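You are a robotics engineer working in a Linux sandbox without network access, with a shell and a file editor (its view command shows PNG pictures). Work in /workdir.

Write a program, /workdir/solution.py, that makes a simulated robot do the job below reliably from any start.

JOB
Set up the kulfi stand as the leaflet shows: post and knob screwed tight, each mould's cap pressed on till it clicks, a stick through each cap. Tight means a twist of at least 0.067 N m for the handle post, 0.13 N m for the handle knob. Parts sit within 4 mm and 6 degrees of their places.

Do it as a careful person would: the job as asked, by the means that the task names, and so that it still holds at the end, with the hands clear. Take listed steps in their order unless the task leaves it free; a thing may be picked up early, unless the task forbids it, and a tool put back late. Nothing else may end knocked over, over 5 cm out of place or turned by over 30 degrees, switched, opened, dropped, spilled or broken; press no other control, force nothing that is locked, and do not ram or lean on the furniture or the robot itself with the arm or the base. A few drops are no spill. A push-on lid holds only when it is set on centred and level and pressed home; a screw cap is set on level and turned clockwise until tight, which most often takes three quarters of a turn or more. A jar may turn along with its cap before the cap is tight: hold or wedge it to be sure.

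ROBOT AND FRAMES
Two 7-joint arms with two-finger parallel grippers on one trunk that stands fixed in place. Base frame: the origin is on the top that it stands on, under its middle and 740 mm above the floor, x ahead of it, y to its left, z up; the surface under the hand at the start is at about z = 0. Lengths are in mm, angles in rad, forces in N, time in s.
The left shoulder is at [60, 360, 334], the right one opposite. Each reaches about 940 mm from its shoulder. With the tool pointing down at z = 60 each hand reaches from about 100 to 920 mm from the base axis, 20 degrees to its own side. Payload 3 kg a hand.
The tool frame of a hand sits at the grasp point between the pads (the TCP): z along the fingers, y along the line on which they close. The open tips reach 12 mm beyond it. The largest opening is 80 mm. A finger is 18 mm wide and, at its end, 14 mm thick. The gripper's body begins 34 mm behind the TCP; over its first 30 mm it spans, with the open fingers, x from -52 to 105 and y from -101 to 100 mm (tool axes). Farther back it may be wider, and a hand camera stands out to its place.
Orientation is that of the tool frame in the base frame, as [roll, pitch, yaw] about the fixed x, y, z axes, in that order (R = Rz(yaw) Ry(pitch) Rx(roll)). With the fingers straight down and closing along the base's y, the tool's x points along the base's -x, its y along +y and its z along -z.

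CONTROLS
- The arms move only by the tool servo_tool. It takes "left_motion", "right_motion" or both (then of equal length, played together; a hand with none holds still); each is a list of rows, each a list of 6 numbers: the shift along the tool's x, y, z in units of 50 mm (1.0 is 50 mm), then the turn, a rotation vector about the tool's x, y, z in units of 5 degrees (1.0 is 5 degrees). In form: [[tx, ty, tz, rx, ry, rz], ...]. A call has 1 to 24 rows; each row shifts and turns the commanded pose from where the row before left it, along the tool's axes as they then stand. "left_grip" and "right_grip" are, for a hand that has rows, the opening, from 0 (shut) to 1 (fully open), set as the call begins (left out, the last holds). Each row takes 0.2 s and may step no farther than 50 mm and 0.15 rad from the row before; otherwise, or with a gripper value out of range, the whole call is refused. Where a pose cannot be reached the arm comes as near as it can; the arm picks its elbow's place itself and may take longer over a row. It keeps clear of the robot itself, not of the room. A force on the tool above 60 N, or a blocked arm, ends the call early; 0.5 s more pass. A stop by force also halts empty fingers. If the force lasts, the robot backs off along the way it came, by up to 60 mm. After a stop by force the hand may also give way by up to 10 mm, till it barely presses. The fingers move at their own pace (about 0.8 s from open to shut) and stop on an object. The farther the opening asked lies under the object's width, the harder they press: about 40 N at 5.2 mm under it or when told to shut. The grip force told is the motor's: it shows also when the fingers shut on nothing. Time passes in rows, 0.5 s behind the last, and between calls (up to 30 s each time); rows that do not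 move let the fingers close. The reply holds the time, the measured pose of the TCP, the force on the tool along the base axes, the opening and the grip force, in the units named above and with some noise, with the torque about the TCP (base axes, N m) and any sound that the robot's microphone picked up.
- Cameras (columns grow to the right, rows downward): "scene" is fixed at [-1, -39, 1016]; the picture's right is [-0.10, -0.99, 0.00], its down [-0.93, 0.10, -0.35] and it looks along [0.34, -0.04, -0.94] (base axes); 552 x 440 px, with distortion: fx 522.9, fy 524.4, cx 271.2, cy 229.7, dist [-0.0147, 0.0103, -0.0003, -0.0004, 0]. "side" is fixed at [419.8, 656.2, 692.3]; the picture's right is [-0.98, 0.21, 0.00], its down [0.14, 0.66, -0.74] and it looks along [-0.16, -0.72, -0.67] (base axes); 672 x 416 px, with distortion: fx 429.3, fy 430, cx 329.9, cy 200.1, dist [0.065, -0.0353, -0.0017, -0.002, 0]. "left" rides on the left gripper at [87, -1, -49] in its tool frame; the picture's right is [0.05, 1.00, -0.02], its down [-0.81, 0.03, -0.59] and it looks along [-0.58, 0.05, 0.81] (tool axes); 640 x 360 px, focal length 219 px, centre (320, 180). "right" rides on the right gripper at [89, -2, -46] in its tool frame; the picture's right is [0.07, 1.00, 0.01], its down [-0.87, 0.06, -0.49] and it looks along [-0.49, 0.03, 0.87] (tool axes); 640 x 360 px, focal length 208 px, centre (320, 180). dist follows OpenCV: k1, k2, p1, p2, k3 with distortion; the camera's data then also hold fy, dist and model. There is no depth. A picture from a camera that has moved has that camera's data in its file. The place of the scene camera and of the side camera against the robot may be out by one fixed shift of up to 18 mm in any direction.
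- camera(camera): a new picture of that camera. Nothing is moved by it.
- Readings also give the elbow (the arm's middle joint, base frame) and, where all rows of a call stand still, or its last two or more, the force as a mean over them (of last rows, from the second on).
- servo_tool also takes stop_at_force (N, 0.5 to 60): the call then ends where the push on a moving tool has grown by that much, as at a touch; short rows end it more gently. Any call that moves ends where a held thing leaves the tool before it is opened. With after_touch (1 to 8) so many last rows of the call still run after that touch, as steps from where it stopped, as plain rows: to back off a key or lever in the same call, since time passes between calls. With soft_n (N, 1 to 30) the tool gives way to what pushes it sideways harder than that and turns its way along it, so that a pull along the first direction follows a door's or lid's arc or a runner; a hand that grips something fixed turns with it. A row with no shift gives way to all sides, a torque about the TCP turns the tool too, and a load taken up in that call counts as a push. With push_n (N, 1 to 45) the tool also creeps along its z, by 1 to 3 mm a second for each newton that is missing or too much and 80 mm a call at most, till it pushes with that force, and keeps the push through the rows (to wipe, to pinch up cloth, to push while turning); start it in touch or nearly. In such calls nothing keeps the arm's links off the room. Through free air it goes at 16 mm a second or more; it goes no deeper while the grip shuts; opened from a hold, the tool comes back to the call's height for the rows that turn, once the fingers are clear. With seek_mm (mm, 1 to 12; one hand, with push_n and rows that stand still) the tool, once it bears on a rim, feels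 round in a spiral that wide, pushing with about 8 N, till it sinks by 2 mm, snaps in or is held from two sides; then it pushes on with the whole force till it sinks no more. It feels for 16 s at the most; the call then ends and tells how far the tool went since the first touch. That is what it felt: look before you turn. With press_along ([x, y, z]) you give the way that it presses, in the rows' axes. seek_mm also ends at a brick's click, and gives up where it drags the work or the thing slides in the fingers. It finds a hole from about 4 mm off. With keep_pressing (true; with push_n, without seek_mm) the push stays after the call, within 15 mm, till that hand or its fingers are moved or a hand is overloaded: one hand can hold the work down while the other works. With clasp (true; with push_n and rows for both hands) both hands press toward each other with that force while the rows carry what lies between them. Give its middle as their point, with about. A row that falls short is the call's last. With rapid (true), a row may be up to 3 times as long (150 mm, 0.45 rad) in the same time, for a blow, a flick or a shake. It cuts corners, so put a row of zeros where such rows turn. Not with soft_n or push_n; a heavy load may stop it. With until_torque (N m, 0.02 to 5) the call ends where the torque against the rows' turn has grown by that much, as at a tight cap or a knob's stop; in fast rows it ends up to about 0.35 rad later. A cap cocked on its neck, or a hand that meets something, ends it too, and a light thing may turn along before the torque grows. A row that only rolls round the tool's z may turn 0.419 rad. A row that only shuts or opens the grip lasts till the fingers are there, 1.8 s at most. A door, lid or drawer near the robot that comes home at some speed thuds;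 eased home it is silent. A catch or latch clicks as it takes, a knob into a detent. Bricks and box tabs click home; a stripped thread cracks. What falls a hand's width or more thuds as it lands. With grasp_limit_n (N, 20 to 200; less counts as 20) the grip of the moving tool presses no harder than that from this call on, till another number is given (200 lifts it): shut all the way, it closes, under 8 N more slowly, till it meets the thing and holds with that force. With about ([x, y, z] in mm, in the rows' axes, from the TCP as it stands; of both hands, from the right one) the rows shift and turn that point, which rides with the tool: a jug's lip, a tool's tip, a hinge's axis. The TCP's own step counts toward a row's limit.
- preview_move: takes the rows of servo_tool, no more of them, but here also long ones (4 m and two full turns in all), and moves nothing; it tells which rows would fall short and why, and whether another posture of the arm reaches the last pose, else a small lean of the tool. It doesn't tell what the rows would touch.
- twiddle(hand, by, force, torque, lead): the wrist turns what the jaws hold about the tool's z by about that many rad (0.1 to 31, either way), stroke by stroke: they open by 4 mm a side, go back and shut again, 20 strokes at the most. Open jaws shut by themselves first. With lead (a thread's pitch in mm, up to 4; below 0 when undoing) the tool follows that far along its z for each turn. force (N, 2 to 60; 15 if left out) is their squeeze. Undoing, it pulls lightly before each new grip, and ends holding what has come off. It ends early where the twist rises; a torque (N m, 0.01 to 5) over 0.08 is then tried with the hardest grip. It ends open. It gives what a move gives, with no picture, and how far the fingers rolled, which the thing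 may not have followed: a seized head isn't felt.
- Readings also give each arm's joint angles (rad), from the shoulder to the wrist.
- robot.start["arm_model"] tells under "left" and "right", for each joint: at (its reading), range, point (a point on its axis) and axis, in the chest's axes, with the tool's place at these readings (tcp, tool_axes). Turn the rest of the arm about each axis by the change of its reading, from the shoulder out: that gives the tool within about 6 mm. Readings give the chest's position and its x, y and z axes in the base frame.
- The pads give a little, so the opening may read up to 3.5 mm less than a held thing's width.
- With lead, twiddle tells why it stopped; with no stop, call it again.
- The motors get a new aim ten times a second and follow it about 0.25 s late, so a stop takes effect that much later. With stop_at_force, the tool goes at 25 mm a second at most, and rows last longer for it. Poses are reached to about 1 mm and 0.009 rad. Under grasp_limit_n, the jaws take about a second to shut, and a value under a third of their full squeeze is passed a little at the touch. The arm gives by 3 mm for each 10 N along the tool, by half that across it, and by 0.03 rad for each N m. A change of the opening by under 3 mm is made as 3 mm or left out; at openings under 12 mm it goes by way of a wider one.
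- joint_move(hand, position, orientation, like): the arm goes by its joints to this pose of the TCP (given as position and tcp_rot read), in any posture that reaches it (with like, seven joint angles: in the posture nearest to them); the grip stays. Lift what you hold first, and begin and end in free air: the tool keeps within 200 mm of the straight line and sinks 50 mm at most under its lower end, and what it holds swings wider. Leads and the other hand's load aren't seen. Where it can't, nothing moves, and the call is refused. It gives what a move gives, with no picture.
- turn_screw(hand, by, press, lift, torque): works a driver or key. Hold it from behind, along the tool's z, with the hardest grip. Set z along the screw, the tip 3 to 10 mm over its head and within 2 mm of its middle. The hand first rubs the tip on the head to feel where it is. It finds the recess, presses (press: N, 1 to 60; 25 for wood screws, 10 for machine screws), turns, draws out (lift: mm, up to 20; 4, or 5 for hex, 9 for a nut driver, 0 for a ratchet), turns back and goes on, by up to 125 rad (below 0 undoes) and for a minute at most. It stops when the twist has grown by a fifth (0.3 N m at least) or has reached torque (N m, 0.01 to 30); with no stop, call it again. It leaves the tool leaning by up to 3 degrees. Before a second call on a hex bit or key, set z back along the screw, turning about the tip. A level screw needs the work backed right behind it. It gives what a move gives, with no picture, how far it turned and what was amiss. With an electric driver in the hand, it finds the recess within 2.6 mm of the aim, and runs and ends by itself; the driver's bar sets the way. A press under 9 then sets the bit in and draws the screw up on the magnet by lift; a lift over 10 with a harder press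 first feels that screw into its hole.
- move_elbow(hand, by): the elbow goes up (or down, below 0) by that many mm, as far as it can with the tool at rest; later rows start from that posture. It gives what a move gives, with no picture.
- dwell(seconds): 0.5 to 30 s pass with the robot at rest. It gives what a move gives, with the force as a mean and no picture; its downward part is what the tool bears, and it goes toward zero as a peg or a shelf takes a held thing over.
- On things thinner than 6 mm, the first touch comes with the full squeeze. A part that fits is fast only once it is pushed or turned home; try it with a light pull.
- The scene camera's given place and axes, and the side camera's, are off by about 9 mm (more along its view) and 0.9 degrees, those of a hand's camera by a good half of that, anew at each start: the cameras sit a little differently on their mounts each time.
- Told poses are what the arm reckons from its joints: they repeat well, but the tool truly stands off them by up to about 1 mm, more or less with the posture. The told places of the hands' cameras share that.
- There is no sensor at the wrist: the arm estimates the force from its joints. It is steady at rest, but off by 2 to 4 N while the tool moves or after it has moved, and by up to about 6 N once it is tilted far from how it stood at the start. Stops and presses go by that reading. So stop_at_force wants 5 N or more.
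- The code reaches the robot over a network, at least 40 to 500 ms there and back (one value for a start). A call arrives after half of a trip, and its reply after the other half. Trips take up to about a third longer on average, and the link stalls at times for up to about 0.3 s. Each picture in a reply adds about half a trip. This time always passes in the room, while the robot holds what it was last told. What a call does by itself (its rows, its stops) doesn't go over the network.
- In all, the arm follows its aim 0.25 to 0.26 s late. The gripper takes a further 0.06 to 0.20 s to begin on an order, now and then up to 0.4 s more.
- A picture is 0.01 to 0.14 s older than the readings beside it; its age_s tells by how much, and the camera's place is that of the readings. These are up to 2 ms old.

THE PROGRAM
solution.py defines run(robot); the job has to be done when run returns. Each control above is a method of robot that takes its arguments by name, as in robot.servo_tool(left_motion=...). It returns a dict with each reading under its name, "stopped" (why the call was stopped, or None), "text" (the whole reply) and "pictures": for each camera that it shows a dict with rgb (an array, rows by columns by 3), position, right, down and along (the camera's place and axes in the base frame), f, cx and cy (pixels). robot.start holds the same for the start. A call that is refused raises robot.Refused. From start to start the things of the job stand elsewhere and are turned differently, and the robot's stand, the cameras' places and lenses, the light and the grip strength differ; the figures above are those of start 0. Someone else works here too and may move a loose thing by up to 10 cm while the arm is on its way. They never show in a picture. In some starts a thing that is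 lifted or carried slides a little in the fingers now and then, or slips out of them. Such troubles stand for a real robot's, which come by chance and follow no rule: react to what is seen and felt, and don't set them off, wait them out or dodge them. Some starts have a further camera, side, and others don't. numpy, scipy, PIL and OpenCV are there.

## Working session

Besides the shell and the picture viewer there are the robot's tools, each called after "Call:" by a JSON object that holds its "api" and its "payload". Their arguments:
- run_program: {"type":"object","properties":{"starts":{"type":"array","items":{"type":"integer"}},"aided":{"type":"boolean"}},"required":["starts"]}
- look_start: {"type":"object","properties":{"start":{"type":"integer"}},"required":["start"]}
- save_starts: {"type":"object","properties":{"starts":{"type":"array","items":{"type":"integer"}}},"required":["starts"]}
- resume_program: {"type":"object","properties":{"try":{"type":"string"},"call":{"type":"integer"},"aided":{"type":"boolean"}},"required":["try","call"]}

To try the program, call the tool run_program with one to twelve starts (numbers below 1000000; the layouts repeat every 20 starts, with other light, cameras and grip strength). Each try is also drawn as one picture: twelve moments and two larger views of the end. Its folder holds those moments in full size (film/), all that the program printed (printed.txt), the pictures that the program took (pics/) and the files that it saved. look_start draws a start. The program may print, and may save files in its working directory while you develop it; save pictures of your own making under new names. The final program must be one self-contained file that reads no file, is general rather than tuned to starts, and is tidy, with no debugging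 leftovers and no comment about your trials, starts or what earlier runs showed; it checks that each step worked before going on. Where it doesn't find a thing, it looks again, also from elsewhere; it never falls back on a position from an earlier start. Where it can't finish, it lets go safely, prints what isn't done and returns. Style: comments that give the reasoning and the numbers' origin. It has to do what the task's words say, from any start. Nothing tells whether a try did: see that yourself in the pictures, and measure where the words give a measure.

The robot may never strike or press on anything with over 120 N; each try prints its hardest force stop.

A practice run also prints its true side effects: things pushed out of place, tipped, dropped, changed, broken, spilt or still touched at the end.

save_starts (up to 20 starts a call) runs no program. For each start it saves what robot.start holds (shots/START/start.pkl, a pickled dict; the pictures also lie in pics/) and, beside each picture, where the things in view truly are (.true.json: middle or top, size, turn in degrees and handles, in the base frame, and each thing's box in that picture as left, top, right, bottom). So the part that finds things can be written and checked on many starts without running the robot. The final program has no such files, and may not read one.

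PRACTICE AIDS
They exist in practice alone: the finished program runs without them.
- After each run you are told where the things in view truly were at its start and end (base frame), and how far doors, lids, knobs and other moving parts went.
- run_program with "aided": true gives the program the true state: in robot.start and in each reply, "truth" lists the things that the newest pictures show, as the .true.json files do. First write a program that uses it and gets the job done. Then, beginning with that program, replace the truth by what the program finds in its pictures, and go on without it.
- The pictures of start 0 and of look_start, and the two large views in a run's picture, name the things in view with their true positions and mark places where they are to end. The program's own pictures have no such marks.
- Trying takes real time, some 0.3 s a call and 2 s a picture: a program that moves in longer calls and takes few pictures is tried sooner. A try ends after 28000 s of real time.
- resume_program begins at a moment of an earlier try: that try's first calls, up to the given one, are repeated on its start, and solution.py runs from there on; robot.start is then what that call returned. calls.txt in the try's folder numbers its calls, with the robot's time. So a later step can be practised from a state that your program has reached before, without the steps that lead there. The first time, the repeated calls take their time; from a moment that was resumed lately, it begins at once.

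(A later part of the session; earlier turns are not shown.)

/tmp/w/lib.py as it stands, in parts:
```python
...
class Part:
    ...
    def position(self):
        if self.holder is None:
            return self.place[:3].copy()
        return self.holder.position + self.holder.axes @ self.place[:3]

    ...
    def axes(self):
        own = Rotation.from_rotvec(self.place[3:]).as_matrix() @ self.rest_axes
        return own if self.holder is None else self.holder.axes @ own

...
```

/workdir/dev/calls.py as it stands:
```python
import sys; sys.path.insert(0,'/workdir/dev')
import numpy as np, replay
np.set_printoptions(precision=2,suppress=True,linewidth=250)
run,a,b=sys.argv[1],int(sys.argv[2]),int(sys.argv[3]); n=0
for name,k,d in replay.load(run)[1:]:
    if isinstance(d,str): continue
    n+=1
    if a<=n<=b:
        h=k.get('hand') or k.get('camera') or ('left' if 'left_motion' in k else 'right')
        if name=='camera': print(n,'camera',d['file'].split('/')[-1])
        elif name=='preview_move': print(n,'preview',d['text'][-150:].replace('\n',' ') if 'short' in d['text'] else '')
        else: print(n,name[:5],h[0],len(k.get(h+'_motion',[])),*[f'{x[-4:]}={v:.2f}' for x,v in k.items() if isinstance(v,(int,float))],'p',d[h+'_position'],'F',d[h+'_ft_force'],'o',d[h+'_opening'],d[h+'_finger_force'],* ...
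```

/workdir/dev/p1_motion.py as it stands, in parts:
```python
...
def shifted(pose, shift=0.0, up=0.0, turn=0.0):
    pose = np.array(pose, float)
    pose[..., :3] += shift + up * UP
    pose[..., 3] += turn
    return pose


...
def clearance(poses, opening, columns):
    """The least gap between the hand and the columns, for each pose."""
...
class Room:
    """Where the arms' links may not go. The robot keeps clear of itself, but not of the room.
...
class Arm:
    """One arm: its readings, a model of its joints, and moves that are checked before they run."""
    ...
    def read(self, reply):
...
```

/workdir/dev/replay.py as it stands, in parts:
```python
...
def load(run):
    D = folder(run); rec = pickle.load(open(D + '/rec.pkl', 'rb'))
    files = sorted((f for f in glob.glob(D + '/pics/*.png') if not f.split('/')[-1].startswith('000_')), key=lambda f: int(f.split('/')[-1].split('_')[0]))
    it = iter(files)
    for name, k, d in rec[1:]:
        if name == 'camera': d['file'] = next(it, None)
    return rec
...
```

```bash
cd /workdir/dev; grep -n "< survey right" ../runs/035_start41/log.txt | head -8 | sed 's/  */ /g; s/cap .*| stick/stick/' | cut -c1-230; python3 calls.py 035_start41 788 793 q | grep -v preview; grep -n "thud" ../runs/035_start41/log.txt; grep -n "< survey right" ../runs/035_start41/log.txt | sed -n '9,14p' | sed 's/  */ /g; s/cap .*| stick/stick/' | cut -c1-230
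```

```text
139:[660 1065s] < survey right [ 424. -313. 65.] = 3 stick (465,-264,-2:0.72) (464,-349,-3:0.63) (465,-307,-2:0.62) (465,-221,-1:0.61) (442,-398,-8:0.59) (443,-423,-1:0.55)
140:[671 1078s] < survey right [ 424. -313. 9.] = 3 stick (465,-264,-2:0.74) (464,-349,-2:0.63) (465,-221,-2:0.62) (465,-306,-2:0.61) (442,-398,-8:0.58) (444,-423,-2:0.53)
141:[682 1093s] < survey right [ 274. -313. 9.] = 3 stick (465,-264,-2:0.74) (464,-349,-2:0.63) (465,-221,-2:0.62) (465,-306,-2:0.61) (442,-398,-8:0.58) (444,-423,-2:0.53)
143:[692 1110s] < survey right [ 205.91 -221.74 8.73] = 3 stick (465,-264,-2:0.74) (464,-349,-2:0.63) (465,-221,-2:0.62) (465,-306,-2:0.61) (442,-398,-8:0.58) (444,-423,-2:0.53)
160:[740 1176s] < survey right [ 279.79 -215.53 8.71] = 3 stick (465,-264,-2:0.74) (464,-349,-2:0.63) (465,-221,-2:0.62) (465,-306,-2:0.61) (442,-398,-8:0.58) (444,-423,-2:0.53)
176:[785 1239s] < survey right [ 391.69 -452.78 8.79] = 3 stick (465,-264,-2:0.74) (464,-350,-2:0.66) (465,-307,-1:0.63) (465,-221,-2:0.62) (443,-421,-2:0.62) (441,-397,-2:0.61)
184:[807 1277s] < survey right [ 392.1 -453.01 8.73] = 3 stick (465,-264,-2:0.74) (465,-349,-2:0.66) (465,-307,-2:0.65) (465,-221,-2:0.62) (441,-397,-2:0.60)
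201:[856 1346s] < survey right [ 424. -313. 65.] = 3 stick (465,-264,-2:0.74) (441,-397,-2:0.67) (465,-307,-2:0.64) (465,-349,-2:0.62) (465,-221,-2:0.61)
788 joint r 0 p [485.2, -464.5, 204.1] F [-2.2, -2.1, 1.0] o 80.0 0.0 q [-0.29  0.17  0.05  2.16 -0.01  1.36  0.01]  
790 servo r 24 grip=0.79 p [419.0, -459.2, 192.7] F [-1.9, 0.5, -0.6] o 63.0 0.0 q [ 0.03 -0.36 -0.37  2.91 -0.52  0.39 -2.42]  
791 servo r 7 grip=0.79 p [420.7, -458.9, 146.3] F [-1.3, 0.8, 4.1] o 63.0 0.1 q [ 0.22 -0.18 -0.61  2.94 -0.37  0.12 -2.81] STOP 
792 servo r 3 p [420.5, -459.4, 148.6] F [-1.4, 0.5, 7.6] o 63.0 0.0 q [ 0.09 -0.18 -0.49  2.93 -0.53  0.14 -2.67]  
793 servo r 4 p [420.5, -458.9, 189.5] F [-1.1, -0.4, -0.6] o 63.0 0.1 q [ 0.1  -0.36 -0.47  2.92 -0.52  0.34 -2.68]  
202:[867 1361s] < survey right [ 274. -313. 65.] = 3 stick (464,-264,-1:0.68) (441,-397,-2:0.67) (463,-306,-2:0.67) (464,-349,-1:0.62) (465,-221,-2:0.61) (465,-349,-9:0.59)
204:[877 1374s] < survey right [ 352.44 -231.64 8.65] = 3 stick (464,-264,-1:0.70) (465,-221,-2:0.70) (464,-349,-2:0.67) (441,-397,-2:0.67) (464,-306,-1:0.63)
219:[924 1435s] < survey right [ 424. -313. 65.] = 3 stick (465,-264,-2:0.74) (441,-397,-2:0.66) (464,-307,-2:0.62) (464,-349,-1:0.60) (465,-221,-2:0.60)
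220:[935 1450s] < survey right [ 274. -313. 65.] = 3 stick (465,-264,-1:0.68) (464,-306,-1:0.68) (441,-397,-2:0.66) (464,-349,-1:0.62) (465,-221,-2:0.60) (466,-349,-9:0.57)
222:[945 1463s] < survey right [ 172.01 -468.85 3.02] = 3 stick (465,-264,-1:0.68) (464,-306,-1:0.68) (441,-397,-2:0.66) (464,-349,-1:0.62) (465,-221,-2:0.60)
237:[989 1522s] < survey right [ 424. -313. 65.] = 3 stick (465,-264,-2:0.73) (441,-397,-2:0.67) (464,-349,-2:0.64) (465,-307,-2:0.63) (465,-221,-2:0.63)
```

```bash
cd /tmp/w; cat > t.py <<'E'
import sys; sys.path.insert(0,'/workdir/dev')
import replay,numpy as np,lib as M,types
np.set_printoptions(precision=2,suppress=True,linewidth=200)
rec=[r for r in replay.load('035_start41') if not isinstance(r[2],str)]
arm=M.Arm(types.SimpleNamespace(start=rec[0][2]),'right',M.Room())
for n in (790,791):
    arm.read(rec[n][2]); print(arm.pose,M.clearance([arm.pose,M.shifted(arm.pose,up=-20)],63,[[444,-423,3.2,138]]),M.clearance([M.shifted(arm.pose,up=-20)],63,[[443,-421,3.2,138]]))
arm.read(rec[790][2]); p=arm.position.copy()
for r in rec[791][1]['right_motion']: p+=arm.axes@r[:3]*50; print(p,M.clearance([np.r_[p,2.78,.2]],63,[[443,-421,3.2,138]]))
E
python3 t.py; cd /workdir; grep -n -A22 "> add cap" runs/035_start43/log.txt | grep -v "track_stand\|confirm\|lower\|press_home\|snap\|> add\|bring" | sed 's/  */ /g; s/| stick.*//' | grep -n -B4 -A30 "met something" | cut -c1-190 | head -44
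```

```text
[ 419.   -459.2   192.7     2.54    0.23] [41.09 21.2 ] [21.01]
[ 420.7  -458.9   146.3     2.79    0.24] [-1.78 -3.18] [-3.06]
[ 415.06 -458.79  192.39] [43.21]
[ 411.45 -457.81  191.85] [43.42]
[ 421.01 -463.35  154.25] [4.52]
[ 413.14 -459.1   116.1 ] [0.12]
[ 405.26 -454.85   77.95] [8.25]
[ 397.39 -450.6    39.8 ] [17.12]
[ 397.39 -450.6    39.8 ] [17.12]
44-227-[932 1486s] < nearest cap [ 192.41 -601.16 -5.62] = [ 192.47 -600.82 -5.36 -0.01 0.02 0. ] 0.93 
45-228-[934 1486s] < choose_grasp right cap[ 192.47 -600.82 -5.36] (V,V,V) = [ 192.74 -600.57 11.61 -0.94 0.7 ] 
46-229-[942 1500s] stopped: stopped in row 6 (right hand): the force on the tool changed by as much as was asked; the commanded pose now l
47-230-[943 1501s] stopped: stopped in row 3 (right hand): the force on the tool changed by as much as was asked; the commanded pose now l
48:231-[943 1501s] !! TROUBLE the hand met something beside a cap in take
49-232-[943 1501s] > recover
50-234-[946 1506s] < choose_part cap = (right,cap[ 192.63 -601.1 -6.49])
51-235-[956 1521s] < survey right [ 192.67 -600.75 3.07] = 3 cap (192,-601,-6:0.94) 
52-236-[956 1521s] < nearest cap [ 192.63 -601.1 -6.49] = [ 192.46 -600.95 -5.59 -0.02 0.02 0. ] 0.94 
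53-237-[958 1521s] < choose_grasp right cap[ 192.46 -600.95 -5.59] (V,V,V) = [ 192.76 -600.62 11.38 -2.42 0.7 ] 
54-238-[967 1539s] stopped: stopped in row 5 (right hand): the force on the tool changed by as much as was asked; the commanded pose now l
55-239-[968 1540s] stopped: stopped in row 2 (right hand): the force on the tool changed by as much as was asked; the commanded pose now l
56:240-[968 1540s] !! TROUBLE the hand met something beside a cap in take
57-241-[968 1540s] > recover
58-243-[971 1545s] < choose_part cap = (right,cap[ 192.55 -600.94 -6.38])
59-244-[980 1559s] < survey right [ 192.53 -600.71 3.18] = 3 cap (192,-600,-5:0.94) 
60-245-[980 1559s] < nearest cap [ 192.55 -600.94 -6.38] = [ 192.3 -600.44 -5.15 0. 0.04 0. ] 0.94 
61-246-[982 1559s] < choose_grasp right cap[ 192.3 -600.44 -5.15] (V,V,V) = [ 193.05 -600.52 11.81 -0.11 0.7 ] 
62-247-[988 1569s] stopped: stopped in row 5 (right hand): the force on the tool changed by as much as was asked; the commanded pose now l
63-248-[989 1571s] stopped: stopped in row 2 (right hand): the force on the tool changed by as much as was asked; the commanded pose now l
64:249-[989 1571s] !! TROUBLE the hand met something beside a cap in take
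65-250-[989 1571s] > recover
66-252-[991 1574s] < choose_part cap = (right,cap[ 192.53 -600.71 -6.41])
67-253-[1002 1590s] < survey right [ 192.73 -600.62 3.15] = 3 cap (192,-601,-5:0.94) 
68-254-[1002 1590s] < nearest cap [ 192.53 -600.71 -6.41] = [ 192.08 -600.65 -4.75 -0. 0.02 0. ] 0.94 
69-255-[1002 1590s] < way_out [ 1.26 1.16 -0.82 2.94 2.51 0.13 -3.44] .. 194.28 = right 6
70-256-[1004 1590s] < choose_grasp right cap[ 192.08 -600.65 -4.75] (V,V,V) = [ 192.5 -600.63 13.57 1.48 0.9 ] ROLLED [ 1.26 1.16 -0.82 2.94 2.51 0.13 -3.44]
71-257-[1012 1623s] < swing [ 1.26 1.16 -0.82 2.94 2.51 0.13 -3.44] = False [ 0.54 0. -0.54 2.54 1.08 0.51 -2.22]
72-258-[1012 1623s] !! TROUBLE the right arm can't roll its forearm there in take
73-259-[1012 1623s] > recover
74-260-[1012 1623s] REFUSED servo_tool row 1 steps farther than a row can; nothing moved
75-261-[1012 1623s] > recover
76-262-[1012 1623s] REFUSED servo_tool row 1 steps farther than a row can; nothing moved
77-263-[1012 1623s] > recover
78-264-[1012 1623s] REFUSED servo_tool row 1 steps farther than a row can; nothing moved
79-265-[1012 1623s] > recover
80-266-[1012 1623s] REFUSED servo_tool row 1 steps farther than a row can; nothing moved
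81-267-[1012 1623s] > recover
82-268-[1012 1623s] REFUSED servo_tool row 1 steps farther than a row can; nothing moved
83-269-[1012 1623s] > recover
84-270-[1012 1623s] REFUSED servo_tool row 1 steps farther than a row can; nothing moved
85-271-[1012 1623s] > recover
86-272-[1012 1623s] REFUSED servo_tool row 1 steps farther than a row can; nothing moved
87-273-[1012 1623s] > recover
```

```bash
cd /workdir/dev; python3 calls.py 035_start43 938 943 q | grep -v preview; python3 calls.py 035_start43 966 968 q;  python3 calls.py 035_start43 987 989 q; python3 calls.py 035_start43 925 932 | grep camera; python3 calls.py 035_start43 960 987 | grep camera; cat mont.py
```

```text
938 camera 1002_right.png
939 servo r 2 p [193.5, -601.3, 34.6] F [0.2, 2.8, -2.4] o 63.0 0.0 q [-0.84  0.33 -0.17  2.61  0.    0.91 -0.09]  
940 servo r 2 p [192.6, -600.8, 34.7] F [0.3, 1.4, -0.9] o 63.0 0.1 q [-0.83  0.33 -0.18  2.61 -0.01  0.91 -0.08]  
941 servo r 2 p [192.9, -599.9, 34.6] F [0.0, 0.9, -1.7] o 63.0 0.1 q [-0.84  0.33 -0.17  2.61  0.    0.91 -0.09]  
942 servo r 6 orce=7.00 p [193.4, -600.6, 16.9] F [-0.5, 0.9, -2.1] o 63.0 0.1 q [-0.84  0.39 -0.17  2.59  0.02  0.87 -0.1 ] STOP 
943 servo r 3 orce=7.00 p [193.7, -600.9, 16.6] F [0.3, 1.2, -1.9] o 63.0 0.3 q [-0.84  0.39 -0.17  2.59  0.02  0.86 -0.1 ] STOP 
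966 servo r 2 p [192.7, -600.9, 34.6] F [-1.1, 4.1, -0.1] o 63.0 0.1 q [-0.93  0.27 -0.36  2.77  1.08  0.84  0.1 ]  
967 servo r 6 orce=7.00 p [193.0, -600.2, 17.6] F [-1.2, 2.7, 2.8] o 63.0 0.0 q [-0.97  0.33 -0.3   2.74  1.13  0.82  0.05] STOP 
968 servo r 3 orce=7.00 p [193.0, -600.2, 17.5] F [-1.1, 3.6, 2.0] o 63.0 0.1 q [-0.97  0.33 -0.3   2.74  1.13  0.82  0.05] STOP 
987 servo r 2 p [193.3, -600.7, 34.6] F [-2.4, -1.2, 0.8] o 63.0 0.0 q [-0.78  0.28 -0.08  2.71 -0.62  0.81 -0.17]  
988 servo r 6 orce=7.00 p [192.7, -600.3, 17.7] F [-1.5, -0.8, 0.2] o 63.0 0.0 q [-0.77  0.34 -0.09  2.69 -0.64  0.77 -0.15] STOP 
989 servo r 3 orce=7.00 p [192.8, -600.5, 17.8] F [-1.8, -1.7, -0.2] o 63.0 0.0 q [-0.77  0.34 -0.09  2.69 -0.64  0.77 -0.14] STOP 
928 camera 992_right.png
932 camera 996_right.png
963 camera 1027_right.png
974 camera 1039_right.png
977 camera 1042_right.png
980 camera 1045_right.png
986 camera 1051_right.png
import sys,cv2,glob,numpy as np
def mont(files,out,cols=3,scale=1.0):
    ims=[]
    for f in files:
        im=cv2.imread(f) if isinstance(f,str) else f
        im=cv2.resize(im,(int(640*scale),int(360*scale)),interpolation=cv2.INTER_CUBIC)
        im=(255*(im/255.)**0.7).astype(np.uint8)
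        if isinstance(f,str): cv2.putText(im,f.split('/')[-1][:-4],(5,18),0,0.55,(0,255,255),1)
        ims.append(im)
    while len(ims)%cols: ims.append(np.zeros_like(ims[0]))
    cv2.imwrite(out,np.vstack([np.hstack(ims[i:i+cols]) for i in range(0,len(ims),cols)]))
if __name__=='__main__':
    mont(sys.argv[4:],sys.argv[1],int(sys.argv[2]),float(sys.argv[3]))
```

```bash
cd /workdir/runs/035_start43/pics; python3 ../../../dev/mont.py /workdir/v/a.png 2 0.9 992_right.png 996_right.png 1002_right.png 1051_right.png; cd /workdir; grep -n "calibrate .*=" runs/035_start43/log.txt | sed 's/  */ /g' | cut -c1-200
```

```text
4:[41 78s] < calibrate right = [ 3.39 -1.36 -6.82 0.26 0.37 0.14] [ 284.53 -161.02 -5.94 0. 0. 0.41] 1.064 err[-0.5 -1. -0.3]
7:[73 136s] < calibrate left = [-2.86 -1.23 -3.2 0.27 0.12 -0.27] [ 284.78 -160.38 -5.66 0. 0. 0.41] 1.063 err[-0.2 -0.4 -0. ]
```

View /workdir/v/a.png

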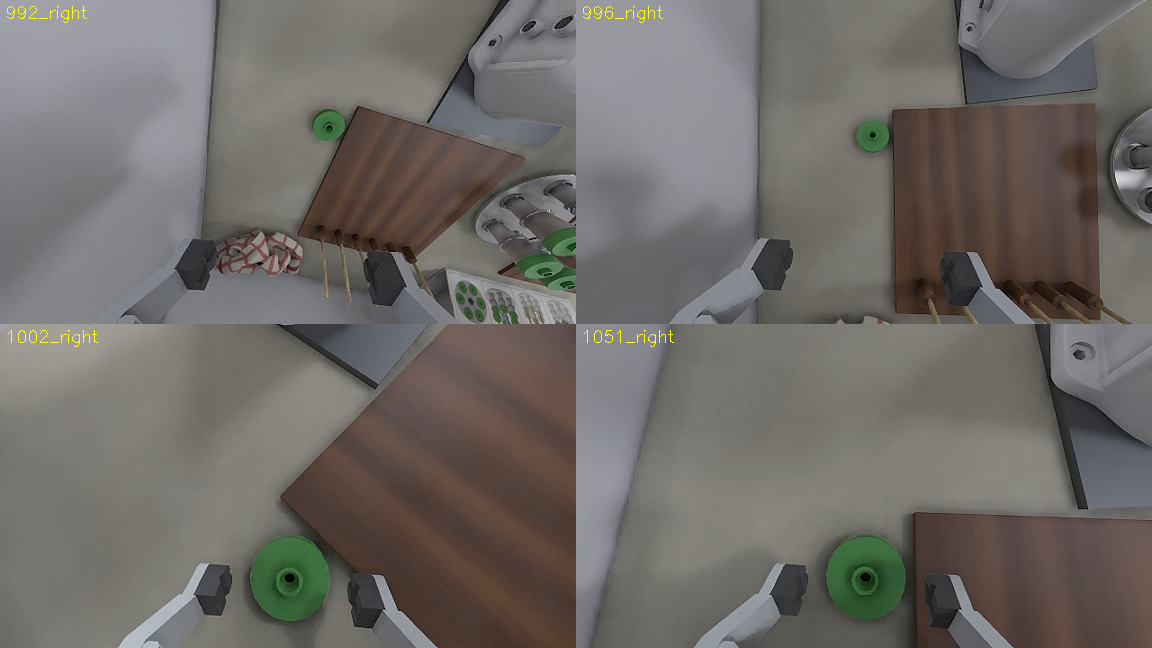

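```bash
cd /workdir; grep -E "swing|ROLLED|REFUSED|says no|TROUBLE" runs/035_start55/log.txt | sed 's/  */ /g; s/\[ /[/g' | cut -c1-250 | head -14; echo; grep -E "says no|nearest|choose_part" runs/035_start66/log.txt | sed 's/  */ /g; s/\[ /[/g' | cut -c1-260 | head -6; grep -h -E "choose_grasp" runs/032_start66/log.txt | head -2 | sed 's/  */ /g' | cut -c1-160; echo; grep -h -E "< swing" runs/035_*/log.txt | grep -c True;  grep -E "< swing" runs/035_*/log.txt | grep False | sed 's/  */ /g; s/\[ /[/g' | cut -c10-170; grep -h -B1 "has been moved in" runs/035_*/log.txt | grep track | sed 's/  */ /g'
```

```text
[94 150s] robot says no left [-170.14 59.88 203.93 -2.93 0.55] row 18,19,20,21,22,23,24 (row 18: the arm would meet the robot's body; short by 31.0 mm and 0.07 rad; another posture of the arm reaches the last pos
[260 392s] robot says no left [-183.06 88.85 203.93 -3. 0.55] row 19,20,21,22,23,24 (row 19: the arm would meet the robot's body; short by 44.0 mm and 0.087 rad; another posture of the arm reaches the last pose)
[261 392s] robot says no left [-197.9 89.34 203.93 -2.33 0.55] row 7,8,9,10,11,12,13,14,15,16,17,18,19,20,21,22,23 (row 7: the arm would meet the other arm; short by 12.0 mm and 0.017 rad; another posture of the 
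[262 392s] robot says no left [-191.7 -5.69 203.93 -2.17 0.55] row 8,9,10,11,12,13,14,15,16,17,18,19,20,21,22 (row 8: the arm would meet the other arm; short by 22.0 mm and 0.035 rad; another posture of the arm r
[263 392s] robot says no left [-182.18 24.19 203.93 -2.91 0.55] row 8,9,10,11,12,13,14,15,16,17,18,19,20,21 (row 8: the arm would meet the other arm; short by 30.0 mm and 0.07 rad; another posture of the arm reach
[264 392s] robot says no left [-170.56 152.08 203.93 -2.41 0.55] row 8,9,10,11,12,13,14,15,16,17,18,19,20,21,22,23,24 (row 8: the arm would meet the other arm; short by 26.0 mm and 0.052 rad; another posture of the
[265 392s] robot says no left [-203.8 65.68 203.93 -3.77 0.55] row 7,8,9,10,11,12,13,14,15,16,17,18,19,20,21,22,23,24 (row 7: the arm would meet the other arm; short by 49.0 mm and 0.122 rad; another posture of t
[276 412s] !! TROUBLE the left hand can't get at a knob in choose_grasp
[280 442s] < swing [0.9 -0.13 0. 2.57 -0. 1.21 -0. ] = True [0.89 -0.13 0.01 2.57 0. 1.21 -0. ]
[284 448s] robot says no right [-105.81 160.53 219.09 1.17 0.3 ] row 20,21,22,23,24 (row 20: the arm would meet the other arm; short by 63.0 mm and 0.087 rad; another posture of the arm reaches the last pose)
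[285 448s] robot says no right [-94.03 132.85 219.09 1.87 0.3 ] row 22,23,24 (row 22: the arm would meet the other arm; short by 44.0 mm and 0.07 rad; another posture of the arm reaches the last pose)
[300 475s] < choose_grasp right knob[-25.89 72.78 -9.74] (V,V,V) = [-25.89 72.78 15.39 2.01 1. ] ROLLED [2.55 0.97 -0.8 1.78 0.34 1.67 -0.52]
[304 488s] REFUSED joint_move it found no way there; nothing moved
[304 488s] < swing [2.55 0.97 -0.8 1.78 0.34 1.67 -0.52] = False [1.22 0.14 0.07 2.17 0.03 1.08 0.09]

[85 142s] < choose_part post = (left,post[187.95 348.58 -2.38])
[96 159s] < nearest post [187.95 348.58 -2.38] = [187.84 348.52 -2.56 0. 0. 0. ] 0.93 err[-0.2 -0.5 -0.2]
[97 159s] robot says no left [187.84 348.52 59.32 -0.74 1. ] row 12 (row 12: the arm would meet the robot's body; short by 18.0 mm and 0.0 rad; no clear posture reaches the last pose from here; it does with the
[98 159s] robot says no left [187.84 348.52 59.32 0.7 1. ] row 12 (row 12: the arm would meet the robot's body; short by 20.0 mm and 0.0 rad; no clear posture reaches the last pose from here; it does with the
[102 169s] < choose_part post = (left,post[187.84 348.52 -2.56])
[113 184s] < nearest post [187.84 348.52 -2.56] = [187.73 348.44 -2.39 0. 0. 0. ] 0.93 err[-0.3 -0.6 -0.1]
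[125 170s] < choose_grasp left post[187.84 348.48 -2.43] (V,V,V) = ([187.84 348.48 59.42 -0.48 0.9 ],True)
[249 363s] < choose_grasp left knob[ 91.97 465.4 -10.6 ] (V,V,V) = ([ 91.97 465.4 14.53 1.23 1. ],True)

21
start43/log.txt:[1012 1623s] < swing [1.26 1.16 -0.82 2.94 2.51 0.13 -3.44] = False [0.54 0. -0.54 2.54 1.08 0.51 -2.22]
start55/log.txt:[304 488s] < swing [2.55 0.97 -0.8 1.78 0.34 1.67 -0.52] = False [1.22 0.14 0.07 2.17 0.03 1.08 0.09]
start55/log.txt:[330 524s] < swing [2.55 0.97 -0.8 1.78 0.34 1.66 -0.52] = False [2.17 -0.11 -0.49 1.82 0.19 0.87 -0.6 ]
start55/log.txt:[429 736s] < swing [2.55 0.97 -0.8 1.77 0.34 1.67 -0.52] = False [1.39 0.13 0.04 2.21 -0.11 1.14 -0.33]
start55/log.txt:[505 901s] < swing [2.55 0.97 -0.8 1.77 0.34 1.67 -0.52] = False [1.52 0.08 -0.05 2.28 0.02 1. -0.83]
[384 598s] < track_stand (V) = 5.20 [280.58 108.71 -1.97 13.34] err[-3.4 -0.3 1. ]
[377 664s] < track_stand (V) = 3.96 [304.2 -43.49 -3.12 43.06] err[-0.8 -0.5 0.5]
[390 630s] < track_stand (V) = 5.21 [316.42 123.15 -5.35 12.5 ] err[-0.6 0.2 -0.1]
[125 180s] < track_stand (V) = 5.29 [290.36 -2.61 -7.27 35.58] err[-2.6 0.4 -0.1]
```

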